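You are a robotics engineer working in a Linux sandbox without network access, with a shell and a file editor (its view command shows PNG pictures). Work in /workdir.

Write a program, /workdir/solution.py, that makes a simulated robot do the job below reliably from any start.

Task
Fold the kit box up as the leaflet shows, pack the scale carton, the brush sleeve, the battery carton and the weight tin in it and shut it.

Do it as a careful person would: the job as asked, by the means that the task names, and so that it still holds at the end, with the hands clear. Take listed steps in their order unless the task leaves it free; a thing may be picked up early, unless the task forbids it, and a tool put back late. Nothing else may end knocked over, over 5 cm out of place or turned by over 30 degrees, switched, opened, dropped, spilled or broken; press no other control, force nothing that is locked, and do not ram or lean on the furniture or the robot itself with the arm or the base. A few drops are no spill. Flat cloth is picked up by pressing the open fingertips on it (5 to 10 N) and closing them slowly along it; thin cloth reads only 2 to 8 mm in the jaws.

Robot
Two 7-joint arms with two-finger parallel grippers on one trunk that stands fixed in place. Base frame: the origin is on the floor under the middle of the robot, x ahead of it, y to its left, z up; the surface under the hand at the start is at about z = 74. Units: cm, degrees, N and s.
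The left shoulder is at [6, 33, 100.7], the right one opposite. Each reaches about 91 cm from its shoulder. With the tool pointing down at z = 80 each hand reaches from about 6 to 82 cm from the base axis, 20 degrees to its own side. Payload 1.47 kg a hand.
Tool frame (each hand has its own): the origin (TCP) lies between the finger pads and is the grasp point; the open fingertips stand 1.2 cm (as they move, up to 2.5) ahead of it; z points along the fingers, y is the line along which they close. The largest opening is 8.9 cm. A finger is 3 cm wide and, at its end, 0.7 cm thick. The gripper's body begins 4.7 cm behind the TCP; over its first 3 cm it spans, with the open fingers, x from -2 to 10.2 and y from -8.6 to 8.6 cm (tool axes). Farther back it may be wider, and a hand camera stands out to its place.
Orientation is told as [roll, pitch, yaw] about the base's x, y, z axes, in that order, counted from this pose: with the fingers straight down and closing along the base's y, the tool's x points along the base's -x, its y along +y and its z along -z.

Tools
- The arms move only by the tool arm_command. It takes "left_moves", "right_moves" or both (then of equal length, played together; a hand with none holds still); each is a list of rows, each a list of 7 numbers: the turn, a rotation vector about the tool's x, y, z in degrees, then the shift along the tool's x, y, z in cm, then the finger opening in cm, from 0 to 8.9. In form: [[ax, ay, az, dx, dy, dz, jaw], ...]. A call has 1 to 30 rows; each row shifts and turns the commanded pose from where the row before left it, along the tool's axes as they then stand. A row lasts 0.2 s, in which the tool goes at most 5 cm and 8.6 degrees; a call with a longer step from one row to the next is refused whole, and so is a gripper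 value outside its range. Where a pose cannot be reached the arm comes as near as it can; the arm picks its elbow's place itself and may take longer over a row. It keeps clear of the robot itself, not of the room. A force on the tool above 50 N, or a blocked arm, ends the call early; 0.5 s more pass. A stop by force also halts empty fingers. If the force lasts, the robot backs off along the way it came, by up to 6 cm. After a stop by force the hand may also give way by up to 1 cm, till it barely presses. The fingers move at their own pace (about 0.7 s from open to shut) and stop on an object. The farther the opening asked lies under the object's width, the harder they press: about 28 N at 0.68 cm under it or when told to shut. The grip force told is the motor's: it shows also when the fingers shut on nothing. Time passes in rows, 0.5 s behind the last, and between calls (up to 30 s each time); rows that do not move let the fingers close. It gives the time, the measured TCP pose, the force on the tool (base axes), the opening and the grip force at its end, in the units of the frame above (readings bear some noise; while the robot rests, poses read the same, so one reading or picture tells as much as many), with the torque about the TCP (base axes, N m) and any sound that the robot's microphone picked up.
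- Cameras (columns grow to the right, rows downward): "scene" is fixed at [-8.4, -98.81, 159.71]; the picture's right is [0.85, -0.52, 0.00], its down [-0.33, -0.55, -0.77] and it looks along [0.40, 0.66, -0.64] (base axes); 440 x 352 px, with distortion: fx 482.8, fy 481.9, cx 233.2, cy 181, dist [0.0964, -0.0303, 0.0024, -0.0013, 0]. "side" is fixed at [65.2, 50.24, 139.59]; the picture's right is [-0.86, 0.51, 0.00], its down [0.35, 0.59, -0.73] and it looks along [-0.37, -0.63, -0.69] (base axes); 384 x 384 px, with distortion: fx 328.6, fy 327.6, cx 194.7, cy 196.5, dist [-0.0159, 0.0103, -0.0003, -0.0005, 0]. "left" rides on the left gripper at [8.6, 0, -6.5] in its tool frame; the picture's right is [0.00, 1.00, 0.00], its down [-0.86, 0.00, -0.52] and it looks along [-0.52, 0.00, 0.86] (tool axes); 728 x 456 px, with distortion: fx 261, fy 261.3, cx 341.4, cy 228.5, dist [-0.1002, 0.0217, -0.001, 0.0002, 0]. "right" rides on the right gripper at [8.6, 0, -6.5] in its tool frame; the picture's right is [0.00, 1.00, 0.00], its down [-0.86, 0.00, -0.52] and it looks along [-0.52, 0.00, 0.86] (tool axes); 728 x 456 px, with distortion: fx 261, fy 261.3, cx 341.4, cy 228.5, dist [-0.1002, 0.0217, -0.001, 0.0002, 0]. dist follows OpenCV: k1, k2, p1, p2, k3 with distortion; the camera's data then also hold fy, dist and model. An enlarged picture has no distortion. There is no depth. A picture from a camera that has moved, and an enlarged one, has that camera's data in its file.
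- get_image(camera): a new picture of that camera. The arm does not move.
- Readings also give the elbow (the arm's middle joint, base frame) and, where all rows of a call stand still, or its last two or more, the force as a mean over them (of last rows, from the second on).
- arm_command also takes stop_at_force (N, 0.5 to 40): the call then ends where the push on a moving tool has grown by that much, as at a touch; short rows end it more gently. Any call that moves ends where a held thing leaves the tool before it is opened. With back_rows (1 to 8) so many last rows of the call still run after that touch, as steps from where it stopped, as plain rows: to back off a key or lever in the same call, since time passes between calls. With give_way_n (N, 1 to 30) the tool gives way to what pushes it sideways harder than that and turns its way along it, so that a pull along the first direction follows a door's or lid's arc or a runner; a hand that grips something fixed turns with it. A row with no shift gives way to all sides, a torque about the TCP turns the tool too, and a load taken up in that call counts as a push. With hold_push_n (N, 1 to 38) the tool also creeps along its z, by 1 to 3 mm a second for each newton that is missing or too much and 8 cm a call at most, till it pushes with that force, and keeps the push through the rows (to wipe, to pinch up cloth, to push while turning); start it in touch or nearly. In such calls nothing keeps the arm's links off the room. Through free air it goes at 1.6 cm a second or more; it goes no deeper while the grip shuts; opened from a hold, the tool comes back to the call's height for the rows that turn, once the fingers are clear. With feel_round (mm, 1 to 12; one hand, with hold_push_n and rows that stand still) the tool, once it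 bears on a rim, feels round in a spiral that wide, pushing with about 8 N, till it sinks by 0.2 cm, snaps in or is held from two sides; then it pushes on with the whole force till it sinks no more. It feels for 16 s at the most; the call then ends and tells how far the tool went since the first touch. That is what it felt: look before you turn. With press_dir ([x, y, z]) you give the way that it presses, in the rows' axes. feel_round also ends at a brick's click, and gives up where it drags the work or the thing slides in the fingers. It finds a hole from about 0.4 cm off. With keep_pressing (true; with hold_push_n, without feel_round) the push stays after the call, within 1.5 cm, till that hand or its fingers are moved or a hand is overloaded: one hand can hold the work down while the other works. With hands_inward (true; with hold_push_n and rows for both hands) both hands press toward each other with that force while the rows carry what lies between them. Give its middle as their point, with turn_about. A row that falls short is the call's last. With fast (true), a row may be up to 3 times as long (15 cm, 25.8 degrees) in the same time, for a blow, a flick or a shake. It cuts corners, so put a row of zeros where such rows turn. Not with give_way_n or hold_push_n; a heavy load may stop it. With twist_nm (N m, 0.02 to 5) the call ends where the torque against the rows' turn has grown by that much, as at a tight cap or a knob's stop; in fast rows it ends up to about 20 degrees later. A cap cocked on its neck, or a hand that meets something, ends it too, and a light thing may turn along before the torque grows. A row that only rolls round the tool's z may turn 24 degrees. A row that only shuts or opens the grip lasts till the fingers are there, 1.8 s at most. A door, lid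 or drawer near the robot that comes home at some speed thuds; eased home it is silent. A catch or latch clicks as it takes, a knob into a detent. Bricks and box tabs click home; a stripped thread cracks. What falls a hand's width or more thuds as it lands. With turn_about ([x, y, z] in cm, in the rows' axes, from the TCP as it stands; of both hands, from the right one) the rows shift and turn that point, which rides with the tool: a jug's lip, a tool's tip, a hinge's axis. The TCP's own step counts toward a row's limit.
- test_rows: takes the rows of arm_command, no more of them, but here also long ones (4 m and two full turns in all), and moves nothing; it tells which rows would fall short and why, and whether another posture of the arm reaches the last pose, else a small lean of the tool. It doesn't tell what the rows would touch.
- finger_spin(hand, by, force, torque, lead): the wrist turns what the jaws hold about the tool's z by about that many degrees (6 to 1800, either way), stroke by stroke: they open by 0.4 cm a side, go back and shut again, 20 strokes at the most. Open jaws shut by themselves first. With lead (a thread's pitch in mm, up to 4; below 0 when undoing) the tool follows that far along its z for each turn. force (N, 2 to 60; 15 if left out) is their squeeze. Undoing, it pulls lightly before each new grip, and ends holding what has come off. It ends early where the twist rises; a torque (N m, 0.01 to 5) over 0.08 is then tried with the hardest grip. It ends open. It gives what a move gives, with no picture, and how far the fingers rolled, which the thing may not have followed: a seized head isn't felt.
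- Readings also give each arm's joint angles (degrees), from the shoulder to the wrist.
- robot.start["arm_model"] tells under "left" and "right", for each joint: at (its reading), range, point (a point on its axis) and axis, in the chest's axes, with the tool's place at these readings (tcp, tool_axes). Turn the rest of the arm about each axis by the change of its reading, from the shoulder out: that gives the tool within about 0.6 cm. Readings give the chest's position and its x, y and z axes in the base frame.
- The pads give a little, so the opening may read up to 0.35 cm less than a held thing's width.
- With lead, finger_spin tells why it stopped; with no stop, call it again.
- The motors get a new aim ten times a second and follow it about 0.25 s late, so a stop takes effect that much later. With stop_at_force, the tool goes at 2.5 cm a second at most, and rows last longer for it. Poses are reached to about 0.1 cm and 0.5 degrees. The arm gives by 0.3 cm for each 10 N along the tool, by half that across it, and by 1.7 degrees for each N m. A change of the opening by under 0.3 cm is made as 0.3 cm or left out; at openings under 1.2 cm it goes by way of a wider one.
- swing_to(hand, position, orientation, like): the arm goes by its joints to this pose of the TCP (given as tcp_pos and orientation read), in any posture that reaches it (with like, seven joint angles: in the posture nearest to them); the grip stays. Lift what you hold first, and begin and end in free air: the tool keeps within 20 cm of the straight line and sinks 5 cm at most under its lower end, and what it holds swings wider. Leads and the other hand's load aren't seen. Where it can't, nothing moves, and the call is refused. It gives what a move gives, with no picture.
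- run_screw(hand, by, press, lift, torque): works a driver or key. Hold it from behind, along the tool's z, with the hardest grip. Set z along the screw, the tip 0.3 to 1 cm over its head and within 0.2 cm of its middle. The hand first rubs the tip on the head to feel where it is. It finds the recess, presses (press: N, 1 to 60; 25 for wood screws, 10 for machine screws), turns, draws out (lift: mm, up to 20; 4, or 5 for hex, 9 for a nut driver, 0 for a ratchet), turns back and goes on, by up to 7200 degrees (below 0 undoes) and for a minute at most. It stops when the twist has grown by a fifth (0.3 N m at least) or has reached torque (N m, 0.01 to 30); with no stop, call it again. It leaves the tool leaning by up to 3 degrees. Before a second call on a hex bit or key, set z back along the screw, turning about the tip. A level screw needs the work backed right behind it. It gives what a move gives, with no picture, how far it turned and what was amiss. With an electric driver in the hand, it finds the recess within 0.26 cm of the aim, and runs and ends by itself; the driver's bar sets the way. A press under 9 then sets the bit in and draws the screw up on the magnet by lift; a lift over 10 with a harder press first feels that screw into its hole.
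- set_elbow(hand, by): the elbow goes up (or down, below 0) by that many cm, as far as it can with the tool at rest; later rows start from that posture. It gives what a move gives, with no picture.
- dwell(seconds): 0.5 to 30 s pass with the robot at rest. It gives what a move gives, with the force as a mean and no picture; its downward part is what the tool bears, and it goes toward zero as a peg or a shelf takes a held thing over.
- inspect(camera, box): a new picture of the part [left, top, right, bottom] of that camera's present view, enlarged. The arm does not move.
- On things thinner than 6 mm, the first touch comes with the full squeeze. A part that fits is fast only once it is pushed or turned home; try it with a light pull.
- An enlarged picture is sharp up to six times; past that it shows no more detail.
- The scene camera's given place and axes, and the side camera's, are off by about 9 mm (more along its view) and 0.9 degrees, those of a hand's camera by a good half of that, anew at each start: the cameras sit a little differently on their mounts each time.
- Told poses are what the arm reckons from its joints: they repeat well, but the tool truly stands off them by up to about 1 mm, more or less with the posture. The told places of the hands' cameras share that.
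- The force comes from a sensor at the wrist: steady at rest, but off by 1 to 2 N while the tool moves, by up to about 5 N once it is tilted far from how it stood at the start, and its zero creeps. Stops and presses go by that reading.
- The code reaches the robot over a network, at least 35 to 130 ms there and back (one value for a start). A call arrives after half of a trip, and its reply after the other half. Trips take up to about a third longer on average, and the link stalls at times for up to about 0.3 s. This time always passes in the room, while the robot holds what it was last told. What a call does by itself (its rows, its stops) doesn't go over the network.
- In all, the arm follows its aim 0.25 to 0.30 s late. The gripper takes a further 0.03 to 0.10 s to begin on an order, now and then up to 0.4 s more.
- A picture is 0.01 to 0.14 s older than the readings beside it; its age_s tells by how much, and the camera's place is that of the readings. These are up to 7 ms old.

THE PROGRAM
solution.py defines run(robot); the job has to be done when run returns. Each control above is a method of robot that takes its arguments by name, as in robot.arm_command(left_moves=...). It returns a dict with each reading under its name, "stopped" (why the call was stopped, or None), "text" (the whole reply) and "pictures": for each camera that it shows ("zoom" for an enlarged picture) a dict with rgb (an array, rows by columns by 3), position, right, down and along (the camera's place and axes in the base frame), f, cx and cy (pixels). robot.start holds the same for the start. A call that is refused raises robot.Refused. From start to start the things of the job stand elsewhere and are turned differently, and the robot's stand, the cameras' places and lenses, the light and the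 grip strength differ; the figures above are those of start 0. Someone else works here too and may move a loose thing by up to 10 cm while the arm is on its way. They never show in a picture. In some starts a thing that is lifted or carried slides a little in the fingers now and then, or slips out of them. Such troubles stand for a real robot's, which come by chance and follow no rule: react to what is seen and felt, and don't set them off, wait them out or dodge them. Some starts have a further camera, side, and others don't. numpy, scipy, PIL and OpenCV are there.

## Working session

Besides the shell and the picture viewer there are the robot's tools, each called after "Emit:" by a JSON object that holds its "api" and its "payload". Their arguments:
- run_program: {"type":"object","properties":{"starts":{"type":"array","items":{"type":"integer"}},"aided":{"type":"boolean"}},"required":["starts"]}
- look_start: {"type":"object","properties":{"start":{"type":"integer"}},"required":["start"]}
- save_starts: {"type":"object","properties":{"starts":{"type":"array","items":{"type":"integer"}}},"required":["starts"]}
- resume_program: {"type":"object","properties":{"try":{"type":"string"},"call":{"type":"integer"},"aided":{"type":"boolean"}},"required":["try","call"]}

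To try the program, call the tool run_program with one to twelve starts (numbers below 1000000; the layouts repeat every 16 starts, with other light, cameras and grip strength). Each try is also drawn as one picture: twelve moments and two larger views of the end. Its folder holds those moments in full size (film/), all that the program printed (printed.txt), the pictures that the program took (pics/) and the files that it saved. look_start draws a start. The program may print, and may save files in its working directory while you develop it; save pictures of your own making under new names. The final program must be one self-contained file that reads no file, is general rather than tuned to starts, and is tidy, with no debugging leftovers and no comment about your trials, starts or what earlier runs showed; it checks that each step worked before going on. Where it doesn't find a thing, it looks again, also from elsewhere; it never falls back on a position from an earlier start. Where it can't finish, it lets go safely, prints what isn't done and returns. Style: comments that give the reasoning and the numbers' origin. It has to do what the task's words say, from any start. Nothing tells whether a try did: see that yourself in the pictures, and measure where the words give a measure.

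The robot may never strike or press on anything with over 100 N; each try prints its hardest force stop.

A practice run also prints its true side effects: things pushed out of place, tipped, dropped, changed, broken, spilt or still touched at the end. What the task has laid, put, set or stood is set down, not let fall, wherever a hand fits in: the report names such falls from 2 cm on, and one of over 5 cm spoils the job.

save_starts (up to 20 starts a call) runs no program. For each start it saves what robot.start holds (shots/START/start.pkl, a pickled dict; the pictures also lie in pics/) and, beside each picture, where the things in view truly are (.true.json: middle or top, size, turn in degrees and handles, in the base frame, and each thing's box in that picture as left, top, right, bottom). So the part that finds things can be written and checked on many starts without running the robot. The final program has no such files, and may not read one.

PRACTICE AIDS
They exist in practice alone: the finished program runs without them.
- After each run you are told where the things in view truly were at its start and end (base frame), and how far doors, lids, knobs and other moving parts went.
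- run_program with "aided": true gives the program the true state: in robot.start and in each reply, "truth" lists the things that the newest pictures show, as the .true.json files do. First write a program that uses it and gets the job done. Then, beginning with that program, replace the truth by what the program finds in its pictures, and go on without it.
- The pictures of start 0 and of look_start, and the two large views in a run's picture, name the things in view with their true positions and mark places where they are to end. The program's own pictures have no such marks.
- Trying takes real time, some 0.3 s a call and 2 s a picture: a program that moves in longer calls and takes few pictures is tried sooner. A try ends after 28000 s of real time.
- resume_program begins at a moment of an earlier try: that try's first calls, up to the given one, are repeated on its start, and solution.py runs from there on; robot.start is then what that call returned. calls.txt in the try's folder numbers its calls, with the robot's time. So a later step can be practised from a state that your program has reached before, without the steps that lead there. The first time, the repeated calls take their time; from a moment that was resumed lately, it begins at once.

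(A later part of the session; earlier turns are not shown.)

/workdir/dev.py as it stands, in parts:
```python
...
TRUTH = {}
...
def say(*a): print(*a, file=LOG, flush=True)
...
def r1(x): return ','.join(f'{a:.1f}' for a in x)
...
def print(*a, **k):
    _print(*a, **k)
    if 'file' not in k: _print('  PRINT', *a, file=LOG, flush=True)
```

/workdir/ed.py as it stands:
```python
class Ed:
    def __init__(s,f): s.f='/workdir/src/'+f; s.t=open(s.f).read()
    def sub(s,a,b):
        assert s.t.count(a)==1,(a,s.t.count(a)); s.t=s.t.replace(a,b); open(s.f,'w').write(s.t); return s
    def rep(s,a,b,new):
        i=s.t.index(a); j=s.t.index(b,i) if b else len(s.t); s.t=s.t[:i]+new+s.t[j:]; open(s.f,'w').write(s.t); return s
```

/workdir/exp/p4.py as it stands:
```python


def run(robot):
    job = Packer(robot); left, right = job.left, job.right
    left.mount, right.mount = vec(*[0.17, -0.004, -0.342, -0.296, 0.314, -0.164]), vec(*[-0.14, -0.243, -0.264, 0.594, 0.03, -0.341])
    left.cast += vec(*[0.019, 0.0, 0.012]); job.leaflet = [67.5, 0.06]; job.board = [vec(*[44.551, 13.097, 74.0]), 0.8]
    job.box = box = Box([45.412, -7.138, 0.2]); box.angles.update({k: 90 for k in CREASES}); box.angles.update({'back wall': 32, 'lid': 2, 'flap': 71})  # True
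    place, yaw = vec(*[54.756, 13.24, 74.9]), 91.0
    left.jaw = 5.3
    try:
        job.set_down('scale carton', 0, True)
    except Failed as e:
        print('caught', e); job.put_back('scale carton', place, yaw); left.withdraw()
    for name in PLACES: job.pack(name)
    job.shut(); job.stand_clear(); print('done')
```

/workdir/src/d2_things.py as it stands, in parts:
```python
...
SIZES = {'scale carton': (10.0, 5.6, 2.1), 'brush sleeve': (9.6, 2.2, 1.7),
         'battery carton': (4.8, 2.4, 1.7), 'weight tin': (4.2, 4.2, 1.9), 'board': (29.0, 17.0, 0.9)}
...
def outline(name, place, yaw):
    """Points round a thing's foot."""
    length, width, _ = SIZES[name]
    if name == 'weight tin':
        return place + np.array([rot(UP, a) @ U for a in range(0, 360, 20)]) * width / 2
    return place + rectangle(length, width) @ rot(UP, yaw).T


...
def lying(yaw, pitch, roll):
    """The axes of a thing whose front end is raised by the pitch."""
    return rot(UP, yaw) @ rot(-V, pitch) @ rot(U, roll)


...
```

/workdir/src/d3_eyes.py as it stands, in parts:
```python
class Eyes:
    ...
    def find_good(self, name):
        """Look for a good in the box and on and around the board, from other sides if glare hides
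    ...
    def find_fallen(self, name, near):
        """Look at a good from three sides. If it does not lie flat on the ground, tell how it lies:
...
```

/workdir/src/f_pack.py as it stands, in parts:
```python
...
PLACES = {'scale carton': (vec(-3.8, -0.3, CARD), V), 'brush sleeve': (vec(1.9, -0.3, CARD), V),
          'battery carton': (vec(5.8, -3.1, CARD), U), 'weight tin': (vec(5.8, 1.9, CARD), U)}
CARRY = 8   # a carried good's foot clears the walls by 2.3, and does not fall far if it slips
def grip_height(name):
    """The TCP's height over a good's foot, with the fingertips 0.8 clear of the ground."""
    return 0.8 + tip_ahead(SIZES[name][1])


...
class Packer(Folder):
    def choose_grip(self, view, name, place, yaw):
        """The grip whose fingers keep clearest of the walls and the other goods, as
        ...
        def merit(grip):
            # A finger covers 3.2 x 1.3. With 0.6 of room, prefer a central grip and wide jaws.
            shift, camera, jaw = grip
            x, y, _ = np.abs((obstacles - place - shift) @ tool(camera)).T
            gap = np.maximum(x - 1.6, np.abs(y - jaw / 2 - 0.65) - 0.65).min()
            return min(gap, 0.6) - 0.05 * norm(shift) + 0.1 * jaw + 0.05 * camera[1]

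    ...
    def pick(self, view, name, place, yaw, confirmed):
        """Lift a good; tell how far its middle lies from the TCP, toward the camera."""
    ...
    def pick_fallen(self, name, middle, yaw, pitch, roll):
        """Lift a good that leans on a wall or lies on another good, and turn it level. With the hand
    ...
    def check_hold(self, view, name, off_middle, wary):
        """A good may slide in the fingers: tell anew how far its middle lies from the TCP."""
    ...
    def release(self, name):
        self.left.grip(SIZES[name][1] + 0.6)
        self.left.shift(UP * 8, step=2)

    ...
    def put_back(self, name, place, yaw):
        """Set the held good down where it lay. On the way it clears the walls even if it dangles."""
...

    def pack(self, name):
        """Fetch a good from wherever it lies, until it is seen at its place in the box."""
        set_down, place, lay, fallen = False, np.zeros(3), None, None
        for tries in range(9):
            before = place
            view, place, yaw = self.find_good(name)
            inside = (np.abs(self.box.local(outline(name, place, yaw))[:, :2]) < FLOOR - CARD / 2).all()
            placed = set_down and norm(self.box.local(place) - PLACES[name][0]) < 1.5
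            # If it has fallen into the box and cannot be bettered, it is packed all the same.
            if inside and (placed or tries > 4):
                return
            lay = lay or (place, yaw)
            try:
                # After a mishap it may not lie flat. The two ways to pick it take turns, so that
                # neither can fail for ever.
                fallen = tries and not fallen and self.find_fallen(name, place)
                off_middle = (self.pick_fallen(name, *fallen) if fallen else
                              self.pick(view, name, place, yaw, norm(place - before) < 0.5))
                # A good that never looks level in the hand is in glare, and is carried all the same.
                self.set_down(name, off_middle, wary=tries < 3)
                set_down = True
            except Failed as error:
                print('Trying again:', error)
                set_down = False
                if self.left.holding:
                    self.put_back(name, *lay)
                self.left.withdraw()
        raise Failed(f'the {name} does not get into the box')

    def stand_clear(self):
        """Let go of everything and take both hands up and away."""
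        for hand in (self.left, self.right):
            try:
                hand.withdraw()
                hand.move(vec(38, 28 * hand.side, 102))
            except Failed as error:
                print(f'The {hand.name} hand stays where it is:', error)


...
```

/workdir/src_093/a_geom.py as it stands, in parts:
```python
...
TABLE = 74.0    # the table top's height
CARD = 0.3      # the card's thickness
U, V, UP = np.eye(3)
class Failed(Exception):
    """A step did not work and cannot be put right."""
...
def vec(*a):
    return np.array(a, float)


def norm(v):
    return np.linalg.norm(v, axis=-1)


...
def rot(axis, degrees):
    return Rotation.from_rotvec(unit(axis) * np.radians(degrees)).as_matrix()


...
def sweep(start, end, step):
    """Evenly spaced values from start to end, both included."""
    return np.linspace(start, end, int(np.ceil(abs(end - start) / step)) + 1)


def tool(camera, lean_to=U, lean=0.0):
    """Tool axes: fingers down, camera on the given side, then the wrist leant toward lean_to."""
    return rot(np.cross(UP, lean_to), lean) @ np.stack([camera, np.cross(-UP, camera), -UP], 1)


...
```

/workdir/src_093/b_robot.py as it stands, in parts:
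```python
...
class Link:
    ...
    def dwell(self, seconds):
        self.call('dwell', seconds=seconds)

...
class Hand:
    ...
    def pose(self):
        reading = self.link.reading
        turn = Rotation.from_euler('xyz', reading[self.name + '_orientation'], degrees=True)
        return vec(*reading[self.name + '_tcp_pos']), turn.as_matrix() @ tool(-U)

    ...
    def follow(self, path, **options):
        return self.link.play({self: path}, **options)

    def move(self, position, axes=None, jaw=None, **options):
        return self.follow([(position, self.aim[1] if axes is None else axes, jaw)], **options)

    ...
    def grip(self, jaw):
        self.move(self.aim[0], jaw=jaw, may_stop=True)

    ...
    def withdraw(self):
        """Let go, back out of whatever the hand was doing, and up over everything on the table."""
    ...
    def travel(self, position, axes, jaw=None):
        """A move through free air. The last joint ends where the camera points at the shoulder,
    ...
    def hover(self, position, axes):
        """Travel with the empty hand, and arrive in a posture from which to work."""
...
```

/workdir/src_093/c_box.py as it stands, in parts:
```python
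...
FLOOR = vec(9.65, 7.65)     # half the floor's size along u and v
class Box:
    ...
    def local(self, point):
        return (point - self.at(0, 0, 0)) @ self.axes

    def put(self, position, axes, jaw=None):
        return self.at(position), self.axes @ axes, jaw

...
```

```bash
cd /workdir
for f in runs/07[4-9]*/log.txt runs/08*/log.txt runs/098*/log.txt; do grep -h " set_down:" $f | grep -o " w[0-9.]*" ; done | sort | uniq -c | sort -k2.2n | awk '{printf "%s:%s ",$2,$1}'; sed -n '/^class Packer/,/def check_hold/p' src/f_pack.py
```

```text
w2.8:2 w2.82:2 w2.95:2 w2.96:2 w3.8:2 w4.75:2 w4.76:2 w4.84:2 w6.16:2 w3.92:3 w5.31:3 w5.59:4 w6.2:4 w6.25:4 w2.04:5 w2.42:5 w4.22:5 w5.52:5 w2.79:6 w3.01:6 w6.21:6 w2.21:8 w2.81:8 w2.99:8 w6.23:8 w:9 w4.79:9 w2.18:10 w2.85:10 w4.15:10 w4.21:10 w5.54:10 w5.58:10 w6.19:10 w2.17:11 w2.83:12 w5.6:14 w4.17:15 w2.15:16 w2.84:16 w4.81:16 w2.2:18 w4.19:20 w6.24:22 w4.8:23 w2.41:30 w5.55:30 w5.57:30 w4.16:35 w3.0:36 w2.39:38 w5.56:40 w4.2:43 w2.4:65 w2.16:80 class Packer(Folder):
    def choose_grip(self, view, name, place, yaw):
        """The grip whose fingers keep clearest of the walls and the other goods, as
        (shift from the good's middle, the camera's side, opening)."""
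        length, width, _ = SIZES[name]
        obstacles = [self.box.at(rectangle(19.3, 14.6))]    # the walls
        for other in PLACES:
            score, *found = find_thing(view, other, place, 11, self.level)
            if other != name and score >= SEEN:
                obstacles.append(outline(other, *found))
        obstacles = np.vstack(obstacles)

        def merit(grip):
            # A finger covers 3.2 x 1.3. With 0.6 of room, prefer a central grip and wide jaws.
            shift, camera, jaw = grip
            x, y, _ = np.abs((obstacles - place - shift) @ tool(camera)).T
            gap = np.maximum(x - 1.6, np.abs(y - jaw / 2 - 0.65) - 0.65).min()
            return min(gap, 0.6) - 0.05 * norm(shift) + 0.1 * jaw + 0.05 * camera[1]

        ways = map(camera_along, range(-60, 100, 30) if name == 'weight tin' else [yaw])
        spare = 0 if name == 'weight tin' else length / 2 - 1.5
        return max(((way * spare * part, way, width + room) for way in ways
                    for part in (0, -0.5, 0.5, -1, 1) for room in (2.4, 1.2)), key=merit)

    def pick(self, view, name, place, yaw, confirmed):
        """Lift a good; tell how far its middle lies from the TCP, toward the camera."""
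        hand = self.left
        shift, camera, jaw = self.choose_grip(view, name, place, yaw)
        shift = shift + UP * grip_height(name)
        hand.travel(place + shift + UP * 10, tool(camera), jaw)
        if hand.move(place + shift + UP * 2.5, stop_at_force=5):
            raise Failed(f'something is in the way over the {name}')
        # Someone may have moved it meanwhile: look once more from just above. Glare is worse from
        # here, so only a clear match overrules a place that two looks from higher up confirm.
        score, now, turned = find_thing(self.view(hand), name, place, 10, self.level)
        if score >= (2 * SEEN if confirmed else SEEN):
            # The fingers have 1.2 of room on either side; a smaller change is simply followed.
            if norm(now - place) > 1.5 or name != 'weight tin' and abs(sin(turned - yaw)) > sin(15):
                raise Failed(f'the {name} has moved')
            place = now
        elif not confirmed:
            raise Failed(f'the {name} is not to be seen under the hand')
        hand.move(place + shift + UP * 2)
        if hand.move(place + shift, stop_at_force=5):
            hand.come_off(UP * 0.3)     # it may lie on top of something
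        self.take_up(name)
        return -shift @ camera

    def pick_fallen(self, name, middle, yaw, pitch, roll):
        """Lift a good that leans on a wall or lies on another good, and turn it level. With the hand
        square to its top, the fingers keep clear of what it rests on."""
        hand = self.left
        # On a steep good the camera goes over the high end, or it would meet the ground.
        camera = U if pitch > 15 else rot(UP, -yaw) @ camera_along(yaw)
        axes = lying(yaw, min(pitch, 40), np.clip(roll, -25, 25)) @ tool(camera)
        position = middle - axes[:, 2] * (grip_height(name) - SIZES[name][2] / 2)
        hand.hover(position - axes[:, 2] * 6 + UP * 6, axes)
        hand.move(position - axes[:, 2] * 6, jaw=SIZES[name][1] + 2.8)
        if hand.move(position, stop_at_force=5):
            hand.come_off(axes[:, 2] * -0.3)
        self.take_up(name)
        hand.travel(hand.aim[0] + UP * 2, tool(rot(UP, yaw) @ camera))
        return 0.0

    def take_up(self, name):
        hand, width = self.left, SIZES[name][1]
        hand.grip(width + 0.3)
        # 0.3 under its width is a gentle grip; lying on its side, a carton is narrower.
        for under in (0.3, 0.7, 1.1):
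            hand.grip(width - under)
            if hand.holding:
                return hand.move(vec(*hand.aim[0][:2], TABLE + CARRY + grip_height(name)), step=1.5)
        raise Failed(f'the fingers miss the {name}')

    def check_hold(self, view, name, off_middle, wary):
```

```bash
cd /workdir; cat > e6.py <<'E'
from ed import Ed
e=Ed('f_pack.py')
e.rep('        def merit(grip):','    def pick(','''        def merit(grip):
            # The jaws cover 3.2 by their opening and 1.3 a finger. With 0.6 of room round all that,
            # prefer a central grip and wide jaws.
            shift, camera, jaw = grip
            x, y, _ = np.abs((obstacles - place - shift) @ tool(camera)).T
            gap = np.maximum(x - 1.6, y - jaw / 2 - 1.3).min()
            return min(gap, 0.6) - 0.05 * norm(shift) + 0.1 * jaw + 0.05 * camera[1]

        ways = map(camera_along, range(-60, 100, 30) if name == 'weight tin' else [yaw])
        spare = 0 if name == 'weight tin' else length / 2 - 1.5
        return max(((way * spare * part, way, width + room) for way in ways
                    for part in (0, -0.5, 0.5, -1, 1) for room in (2.4, 1.2, 0.6)), key=merit)

''')
e.rep('    def pick_fallen(','    def check_hold(','''    def pick_fallen(self, view, name, middle, yaw, pitch, roll):
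        """Lift a good that leans on a wall or lies on another good. With the hand square to its
        top, the fingers keep clear of what it rests on."""
        hand = self.left
        shift, camera, jaw = self.choose_grip(view, name, middle, yaw)
        # On a steep good the camera goes over the high end, or it would meet the ground.
        camera = U if pitch > 15 else camera @ rot(UP, yaw)
        for lean in sweep(min(pitch, 40), 0, 5):
            axes = lying(yaw, lean, np.clip(roll, -25, 25)) @ tool(camera)
            if norm(middle - axes[:, 2] * 38 - hand.shoulder) < 72:     # as far as the wrist gets
                break
        position = (middle + lying(yaw, pitch, roll) @ (shift @ rot(UP, yaw))
                    - axes[:, 2] * (grip_height(name) - SIZES[name][2] / 2))
        hand.hover(position - axes[:, 2] * 6 + UP * 4, axes)
        hand.move(position - axes[:, 2] * 6, jaw=jaw)
        if hand.move(position, stop_at_force=5) and norm(hand.pose[0] - position) > 0.8:
            raise Failed(f'something is in the way beside the {name}')
        self.take_up(name)

    def take_up(self, name):
        """Shut the fingers on a good and lift it over the walls."""
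        hand, width = self.left, SIZES[name][1]
        hand.grip(width + 0.3)
        # 0.3 under its width is a gentle grip; lying on its side, a carton is narrower.
        for under in (0.3, 0.7, 1.1):
            hand.grip(width - under)
            if hand.holding:
                break
        else:
            raise Failed(f'the fingers miss the {name}')
        if hand.width > width + CARD / 2:
            self.release(name)
            raise Failed(f'the fingers have caught something beside the {name}')
        hand.move(vec(*hand.aim[0][:2], TABLE + CARRY + grip_height(name)), step=1.5)

''')
e.rep('    def pack(','    def stand_clear','''    def pack(self, name):
        """Fetch a good from wherever it lies, until it is seen at its place in the box."""
        set_down, place, lay = False, np.zeros(3), None
        for tries in range(12):
            before = place
            view, place, yaw = self.find_good(name)
            lay = lay or (place, yaw)
            inside = (np.abs(self.box.local(outline(name, place, yaw))[:, :2]) < FLOOR - CARD / 2).all()
            if inside and set_down and norm(self.box.local(place) - PLACES[name][0]) < 1.5:
                return
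            set_down = False
            try:
                fallen = tries and self.find_fallen(name, place)    # after a mishap it may not lie flat
                if fallen:
                    self.pick_fallen(view, name, *fallen)
                    self.put_back(name, *lay)
                elif inside and tries > 6:
                    return      # it has fallen into the box and cannot be bettered: it is packed all the same
                else:
                    off_middle = self.pick(view, name, place, yaw, norm(place - before) < 0.5)
                    # A good that never looks level in the hand is in glare, and is carried all the same.
                    self.set_down(name, off_middle, wary=tries < 4)
                    set_down = True
            except Failed as error:
                print('Trying again:', error)
                if self.left.holding:
                    self.put_back(name, *lay)
                self.left.withdraw()
        raise Failed(f'the {name} does not get into the box')

''')
E
python e6.py; awk 'length>110' src/*.py
(echo; echo; echo 'def run(robot):'; sed -n 4,8p exp/p4.py; cat <<'E'
    left.jaw = 5.3
    rng = np.random.default_rng(SEED)
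    def fit_fallen2(views, name, near, f=fit_fallen):
        r = f(views, name, near); t = TRUTH.get(name, {})
        say('  FALLEN', name, r1(r[0]), r1(r[1:]), 'true', t.get('centre'), t.get('yaw'), t.get('tilt')); return r
    globals()['fit_fallen'] = fit_fallen2
    real = job.set_down; drops = [0]
    def drop(name):
        # let go in mid-carry, on the real path, near the front wall
        goal, way = PLACES[name]
        p0, r0 = left.aim; p1, r1_, _ = box.put(goal + UP * (grip_height(name) + CARRY - CARD), tool(way))
        if box.local(p0)[1] < 12: p0, r0 = box.put(vec(rng.uniform(-8, 8), 20, CARRY + grip_height(name)), tool(V))[:2]; left.travel(p0, r0)
        turn = Rotation.from_matrix(r0.T @ r1_).as_rotvec(); n = int(np.ceil(max(norm(p1 - p0) / 3.5, np.degrees(norm(turn)) / 7.9)))
        v = rng.uniform(7, 17)
        path = [(p0 + (p1 - p0) * t, r0 @ Rotation.from_rotvec(turn * t).as_matrix()) for t in np.arange(1, n + 1) / n]
        left.follow([(p, r, SIZES[name][1] + 0.6 if box.local(p)[1] < v else None) for p, r in path]); job.link.dwell(1)
        say('  DROP', name, r1((v,)))
        raise Failed('dropped')
    def set_down(name, off, wary):
        if drops[0]:
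            job.check_hold(job.view(left), name, off, wary)
            drops[0] -= 1; drop(name)
        real(name, off, wary)
    job.set_down = set_down
    try: drop('scale carton')
    except Failed: left.withdraw()
    for name, n in zip(PLACES, (1, 2, 2, 2)):
        for again in range(2):
            drops[0] = n
            try: job.pack(name); say('  PACKED', name)
            except Failed as e: print('GAVE UP', e)
    job.stand_clear(); print('done')
SEED = 1
E
) > exp/p6.py; ./mk2.sh exp/p6.py
```

```text
(no output)
```

Emit:
{"api": "resume_program", "payload": {"try": "094_start359", "call": 479, "aided": true}}

```text
start 359: the program ran to its end; ended at 2951 s after 1171 calls; force stops 0; side effects: kit cells was dropped, not set down; battery carton was let fall 7 cm into its place; picture: runs/100_start359/film.png
truly, at the start (base frame, cm): kit box middle [46.5, -15.5, 74.1], turned -179.0 degrees; scale carton middle [54.6, 13.2, 75.9], turned -90.0 degrees; kit box inside top [46.5, -15.7, 74.3], turned -179.0 degrees; brush sleeve middle [46.6, 13.2, 75.7], turned -90.0 degrees; battery carton middle [40.6, 14.1, 75.7], turned -90.0 degrees; weight tin middle [34.1, 12.1, 75.8], turned -90.0 degrees; goods board middle [44.6, 13.2, 74.4], turned -90.0 degrees; kit box right side middle [34.2, -15.7, 74.1], turned to 0.0 degrees (shut 90.0, open 0.0); kit box back wall middle [46.7, -25.9, 74.1], turned to -0.0 degrees (shut 90.0, open 0.0); kit box right back ear middle [34.4, -26.0, 74.1], turned to 0.0 degrees (shut 90.0, open 0.0); kit box front wall middle [46.4, -5.2, 74.1], turned to -0.0 degrees (shut 90.0, open 0.0); kit box right front ear middle [34.1, -5.5, 74.1], turned to -0.0 degrees (shut 90.0, open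 0.0); kit box wall top middle [46.3, -2.2, 74.1], turned to -0.0 degrees (shut 90.0, open 0.0); kit box left side middle [58.9, -15.4, 74.1], turned to 0.0 degrees (shut 90.0, open 0.0); kit box inner wall middle [46.3, 0.7, 74.1], turned to -0.0 degrees (shut 90.0, open 0.0); kit box left back ear middle [59.0, -25.6, 74.1], turned to 0.0 degrees (shut 90.0, open 0.0)
truly, at the end (base frame, cm): kit box middle [45.6, -10.0, 74.1], turned -179.0 degrees; scale carton middle [41.8, -9.7, 75.3], turned -90.0 degrees; kit box inside top [45.6, -10.2, 74.3], turned -179.0 degrees; brush sleeve middle [47.3, -9.8, 75.1], turned 92.0 degrees; battery carton middle [51.6, 2.0, 75.2], turned 28.0 degrees; weight tin middle [50.8, -7.6, 75.2], turned 11.0 degrees; kit box lid flap middle [45.9, -31.5, 89.1], turned to 71.0 degrees (shut 90.0, open 0.0); kit box right lid wing middle [36.7, -26.2, 84.0], turned to 92.0 degrees (shut 90.0, open 0.0); kit box lid middle [45.9, -27.1, 82.3], turned to 4.3 degrees (shut 90.0, open 0.0); kit box left lid wing middle [55.1, -25.9, 84.0], turned to 88.1 degrees (shut 90.0, open 0.0); kit box right back ear middle [39.0, -17.7, 76.8], turned to 85.8 degrees (shut 90.0, open 0.0); kit box back wall middle [45.7, -19.8, 75.8], turned to 38.1 degrees (shut 90.0, open 0.0); kit box left back ear middle [52.5, -17.5, 76.8], turned to 85.4 degrees (shut 90.0, open 0.0); kit box right side middle [35.9, -10.2, 76.8], turned to 89.5 degrees (shut 90.0, open 0.0); goods board middle [44.6, 13.2, 74.4], turned -90.0 degrees; kit box wall top middle [45.5, -2.7, 79.5], turned to 90.3 degrees (shut 90.0, open 0.0)
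truly, parts that move: kit box right side turns from 90 (shut) to 0 (open) degrees: 0 at the start, 0 to 89.5 on the way, 89.5 at the end; kit box back wall turns from 90 (shut) to 0 (open) degrees: -0 at the start, -0 to 38.1 on the way, 38.1 at the end; kit box right back ear turns from 90 (shut) to 0 (open) degrees: 0 at the start, 0 to 86.2 on the way, 85.8 at the end; kit box front wall turns from 90 (shut) to 0 (open) degrees: -0 at the start, -0 to 89.5 on the way, 89.5 at the end; kit box right front ear turns from 90 (shut) to 0 (open) degrees: -0 at the start, -0 to 89.6 on the way, 89.6 at the end; kit box wall top turns from 90 (shut) to 0 (open) degrees: -0 at the start, -0 to 91 on the way, 90.3 at the end; kit box left side turns from 90 (shut) to 0 (open) degrees: 0 at the start, 0 to 89.4 on the way, 89.4 at the end; kit box inner wall turns from 90 (shut) to 0 (open) degrees: -0 at the start, -0 to 88.9 on the way, 88.9 at the end
Trying again: dropped
Trying again: dropped
Trying again: the brush sleeve slips out of the fingers
Trying again: dropped
Trying again: dropped
Trying again: dropped
Trying again: dropped
Trying again: dropped
Trying again: dropped
Trying again: the battery carton slips out of the fingers
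Trying again: dropped
Trying again: something is in the way over the battery carton
Trying again: dropped
Trying again: something is in the way over the battery carton
Trying again: something is in the way over the battery carton
Trying again: something is in the way over the battery carton
Trying again: something is in the way over the battery carton
Trying again: something is in the way over the battery carton
Trying again: something is in the way over the battery carton
Trying again: something is in the way over the battery carton
Trying again: something is in the way over the battery carton
GAVE UP the battery carton does not get into the box
Trying again: dropped
Trying again: dropped
Trying again: dropped
Trying again: dropped
Trying again: something is in the way beside the weight tin
Trying again: something is in the way beside the weight tin
Trying again: something is in the way beside the weight tin
done
```

```bash
cd /workdir
grep "PRINT\|FALLEN\|DROP\|PACKED\|SHORT" runs/100_start359/log.txt | cut -c1-130 | uniq; grep -n "in the way" -B7 runs/100_start359/log.txt | grep "STOP\|thing" | sed 's/ J\[[^]]*\]//' | cut -c1-170 | head -30
```

```text
  DROP scale carton 12.1
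  DROP scale carton 16.5
  PRINT Trying again: dropped
  FALLEN scale carton 50.6,6.5,75.9 87.9,6.7,7.2 true [50.6, 6.5, 75.9] -92.0 0
  PACKED scale carton
  DROP scale carton 16.5
  PRINT Trying again: dropped
  FALLEN scale carton 39.8,8.1,76.8 83.1,19.2,0.1 true [39.9, 8.2, 76.8] -97.0 13
  FALLEN scale carton 41.4,-5.7,74.9 270.4,4.3,-6.3 true [41.6, -5.6, 75.3] -90.0 0
  PACKED scale carton
  PRINT Trying again: the brush sleeve slips out of the fingers
  FALLEN brush sleeve 46.8,13.3,76.0 449.5,0.6,-7.1 true [46.7, 13.3, 75.7] -90.0 0
  DROP brush sleeve 10.1
  PRINT Trying again: dropped
  FALLEN brush sleeve 47.1,7.0,76.0 450.9,1.7,-6.6 true [47.1, 6.9, 75.7] -89.0 0
  DROP brush sleeve 11.2
  PRINT Trying again: dropped
  FALLEN brush sleeve 47.3,6.9,75.9 450.2,1.2,6.7 true [47.3, 6.8, 75.7] -90.0 0
  PACKED brush sleeve
  DROP brush sleeve 11.1
  PRINT Trying again: dropped
  FALLEN brush sleeve 49.7,5.8,75.8 272.0,0.5,-7.5 true [49.8, 5.7, 75.7] -88.0 0
  DROP brush sleeve 12.5
  PRINT Trying again: dropped
  FALLEN brush sleeve 49.6,5.0,78.1 278.1,31.2,-5.7 true [49.7, 4.9, 78.1] -83.0 31
  FALLEN brush sleeve 47.5,-7.0,75.2 90.2,2.3,4.2 true [47.5, -7.0, 75.1] 90.0 0
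  PACKED brush sleeve
  DROP battery carton 7.3
  PRINT Trying again: dropped
  FALLEN battery carton 45.7,5.5,76.0 301.1,6.8,-2.0 true [45.7, 5.2, 75.7] 117.0 180
  DROP battery carton 14.5
  PRINT Trying again: dropped
  FALLEN battery carton 45.9,4.6,75.9 117.1,18.5,0.1 true [45.9, 4.4, 75.7] 118.0 161
  FALLEN battery carton 40.6,13.8,76.1 89.8,1.2,-12.5 true [40.5, 13.8, 75.7] 90.0 180
  PACKED battery carton
  PRINT Trying again: the battery carton slips out of the fingers
  FALLEN battery carton 50.9,-10.4,75.3 174.3,4.0,1.0 true [51.2, -10.5, 75.1] -7.0 180
  DROP battery carton 10.3
  PRINT Trying again: dropped
  FALLEN battery carton 47.6,3.6,75.5 21.0,8.7,10.3 true [47.7, 3.3, 75.2] 15.0 90
  PRINT Trying again: something is in the way over the battery carton
  FALLEN battery carton 47.6,3.6,75.4 21.3,8.7,10.5 true [47.7, 3.3, 75.2] 15.0 90
  DROP battery carton 10.0
  PRINT Trying again: dropped
  FALLEN battery carton 51.6,2.4,74.8 280.3,72.9,16.8 true [51.7, 1.9, 75.2] 28.0 90
  PRINT Trying again: something is in the way over the battery carton
  FALLEN battery carton 52.1,2.4,75.5 292.9,75.1,10.2 true [51.7, 1.9, 75.2] 28.0 90
  PRINT Trying again: something is in the way over the battery carton
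  FALLEN battery carton 52.0,2.4,75.3 292.3,76.7,9.4 true [51.7, 1.9, 75.2] 28.0 90
  PRINT Trying again: something is in the way over the battery carton
  FALLEN battery carton 51.9,2.4,75.4 297.9,73.1,6.8 true [51.7, 1.9, 75.2] 28.0 90
  PRINT Trying again: something is in the way over the battery carton
  FALLEN battery carton 51.8,2.4,75.3 298.0,73.0,3.0 true [51.7, 1.9, 75.2] 28.0 90
  PRINT Trying again: something is in the way over the battery carton
  FALLEN battery carton 51.5,2.4,74.6 288.6,74.5,8.2 true [51.7, 1.9, 75.2] 28.0 90
  PRINT Trying again: something is in the way over the battery carton
  FALLEN battery carton 51.7,2.5,75.0 300.9,72.4,1.7 true [51.7, 1.9, 75.2] 28.0 90
  PRINT Trying again: something is in the way over the battery carton
  FALLEN battery carton 51.6,2.3,75.2 255.1,66.2,7.0 true [51.7, 1.9, 75.2] 28.0 90
  PRINT Trying again: something is in the way over the battery carton
  PRINT GAVE UP the battery carton does not get into the box
  DROP weight tin 11.5
  PRINT Trying again: dropped
  FALLEN weight tin 40.9,2.0,76.7 310.3,76.2,2.3 true [40.9, 1.8, 76.1] -138.0 90
  FALLEN weight tin 33.9,11.9,76.1 74.5,28.3,0.4 true [33.9, 11.9, 75.8] -151.0 180
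  DROP weight tin 8.3
  PRINT Trying again: dropped
  FALLEN weight tin 45.9,3.1,75.9 320.8,24.9,2.4 true [45.9, 3.1, 75.5] -144.0 15
  FALLEN weight tin 33.6,12.1,76.2 108.2,33.2,0.1 true [33.7, 12.1, 75.8] -104.0 0
  PACKED weight tin
  DROP weight tin 9.0
  PRINT Trying again: dropped
  FALLEN weight tin 39.4,0.6,75.9 258.2,65.7,0.2 true [39.3, 0.3, 74.9] 165.0 0
  FALLEN weight tin 50.6,-7.7,75.6 224.3,18.4,0.3 true [50.6, -7.7, 75.2] -93.0 0
  DROP weight tin 14.5
  PRINT Trying again: dropped
  FALLEN weight tin 37.8,3.2,76.3 80.9,87.7,-0.9 true [37.8, 3.3, 76.1] 168.0 90
  PRINT Trying again: something is in the way beside the weight tin
  FALLEN weight tin 37.8,3.2,76.3 78.6,87.4,0.4 true [37.8, 3.3, 76.1] 168.0 90
  PRINT Trying again: something is in the way beside the weight tin
  FALLEN weight tin 37.8,3.2,76.2 78.8,88.2,0.8 true [37.8, 3.3, 76.1] 168.0 90
  PRINT Trying again: something is in the way beside the weight tin
  FALLEN weight tin 37.8,3.2,76.3 80.8,86.8,-1.5 true [37.8, 3.3, 76.1] 168.0 90
  FALLEN weight tin 52.8,-7.5,76.1 16.4,46.9,1.0 true [52.9, -7.5, 75.2] 26.0 0
  FALLEN weight tin 50.7,-7.6,75.7 221.4,24.1,0.6 true [50.8, -7.6, 75.2] 11.0 0
  PACKED weight tin
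  PRINT done
739-579 t1932 pick:1541  L(2.1 10.9 7.1) F(0 1 -0) w3.0 box=45.6,-7.3,0 scale=41.8,-7.4,75.3,-91,0 brush=47.5,-7.6,75.1,90,0 STOP row 2 (left hand): touch
740:  PRINT Trying again: something is in the way over the battery carton
798-627 t2010 pick:1541  L(6.8 10.4 7.9) F(0 0 -0) w3.0 STOP row 2 (left hand): touch
799:  PRINT Trying again: something is in the way over the battery carton
819-644 t2037 pick:1541  L(6.4 10.6 8.0) F(0 1 -0) w3.59 box=45.5,-8,-1 scale=41.7,-8.1,75.3,-91,0 STOP row 2 (left hand): touch
820:  PRINT Trying again: something is in the way over the battery carton
840-661 t2065 pick:1541  L(6.4 10.7 7.9) F(-0 1 1) w3.59 STOP row 2 (left hand): touch
841:  PRINT Trying again: something is in the way over the battery carton
872-687 t2112 pick:1541  L(7.0 10.4 7.9) F(0 1 1) w2.96 box=45.5,-8.1,-1 scale=41.7,-8.1,75.3,-92,0 brush=47.4,-8.4,75.1,89,0 STOP row 2 (left hand): touch
873:  PRINT Trying again: something is in the way over the battery carton
904-713 t2161 pick:1541  L(7.0 10.4 7.9) F(1 1 -0) w3.0 brush=47.5,-8.4,75.1,89,0 STOP row 2 (left hand): touch
905:  PRINT Trying again: something is in the way over the battery carton
936-739 t2208 pick:1541  L(6.9 10.6 7.8) F(0 0 0) w3.0 brush=47.5,-8.4,75.1,89,0 STOP row 2 (left hand): touch
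937:  PRINT Trying again: something is in the way over the battery carton
968-765 t2258 pick:1541  L(7.0 10.4 7.9) F(-0 1 1) w3.0 STOP row 2 (left hand): touch
969:  PRINT Trying again: something is in the way over the battery carton
1000-791 t2303 pick:1541  L(6.7 10.6 8.0) F(1 1 -0) w3.59 box=45.5,-8.2,-2 STOP row 2 (left hand): touch
1001:  PRINT Trying again: something is in the way over the battery carton
1319-1048 t2741 pick_fallen:1574  L(-8.6 8.5 7.8) F(0 0 -1) w6.55 box=45.6,-9.8,1 scale=41.8,-9.6,75.3,-90,0 brush=47.3,-9.7,75.1,92,0 STOP row 1 (left hand): touch
1320:  PRINT Trying again: something is in the way beside the weight tin
1348-1071 t2782 pick_fallen:1574  L(-8.6 8.6 7.9) F(0 0 -1) w6.55 box=45.6,-9.9,1 scale=41.8,-9.7,75.3,-90,0 brush=47.3,-9.8,75.1,92,0 STOP row 1 (left hand): touch
1349:  PRINT Trying again: something is in the way beside the weight tin
1377-1094 t2821 pick_fallen:1574  L(-8.5 8.7 7.9) F(0 1 -1) w6.55 box=45.6,-10,1 STOP row 1 (left hand): touch
1378:  PRINT Trying again: something is in the way beside the weight tin
```

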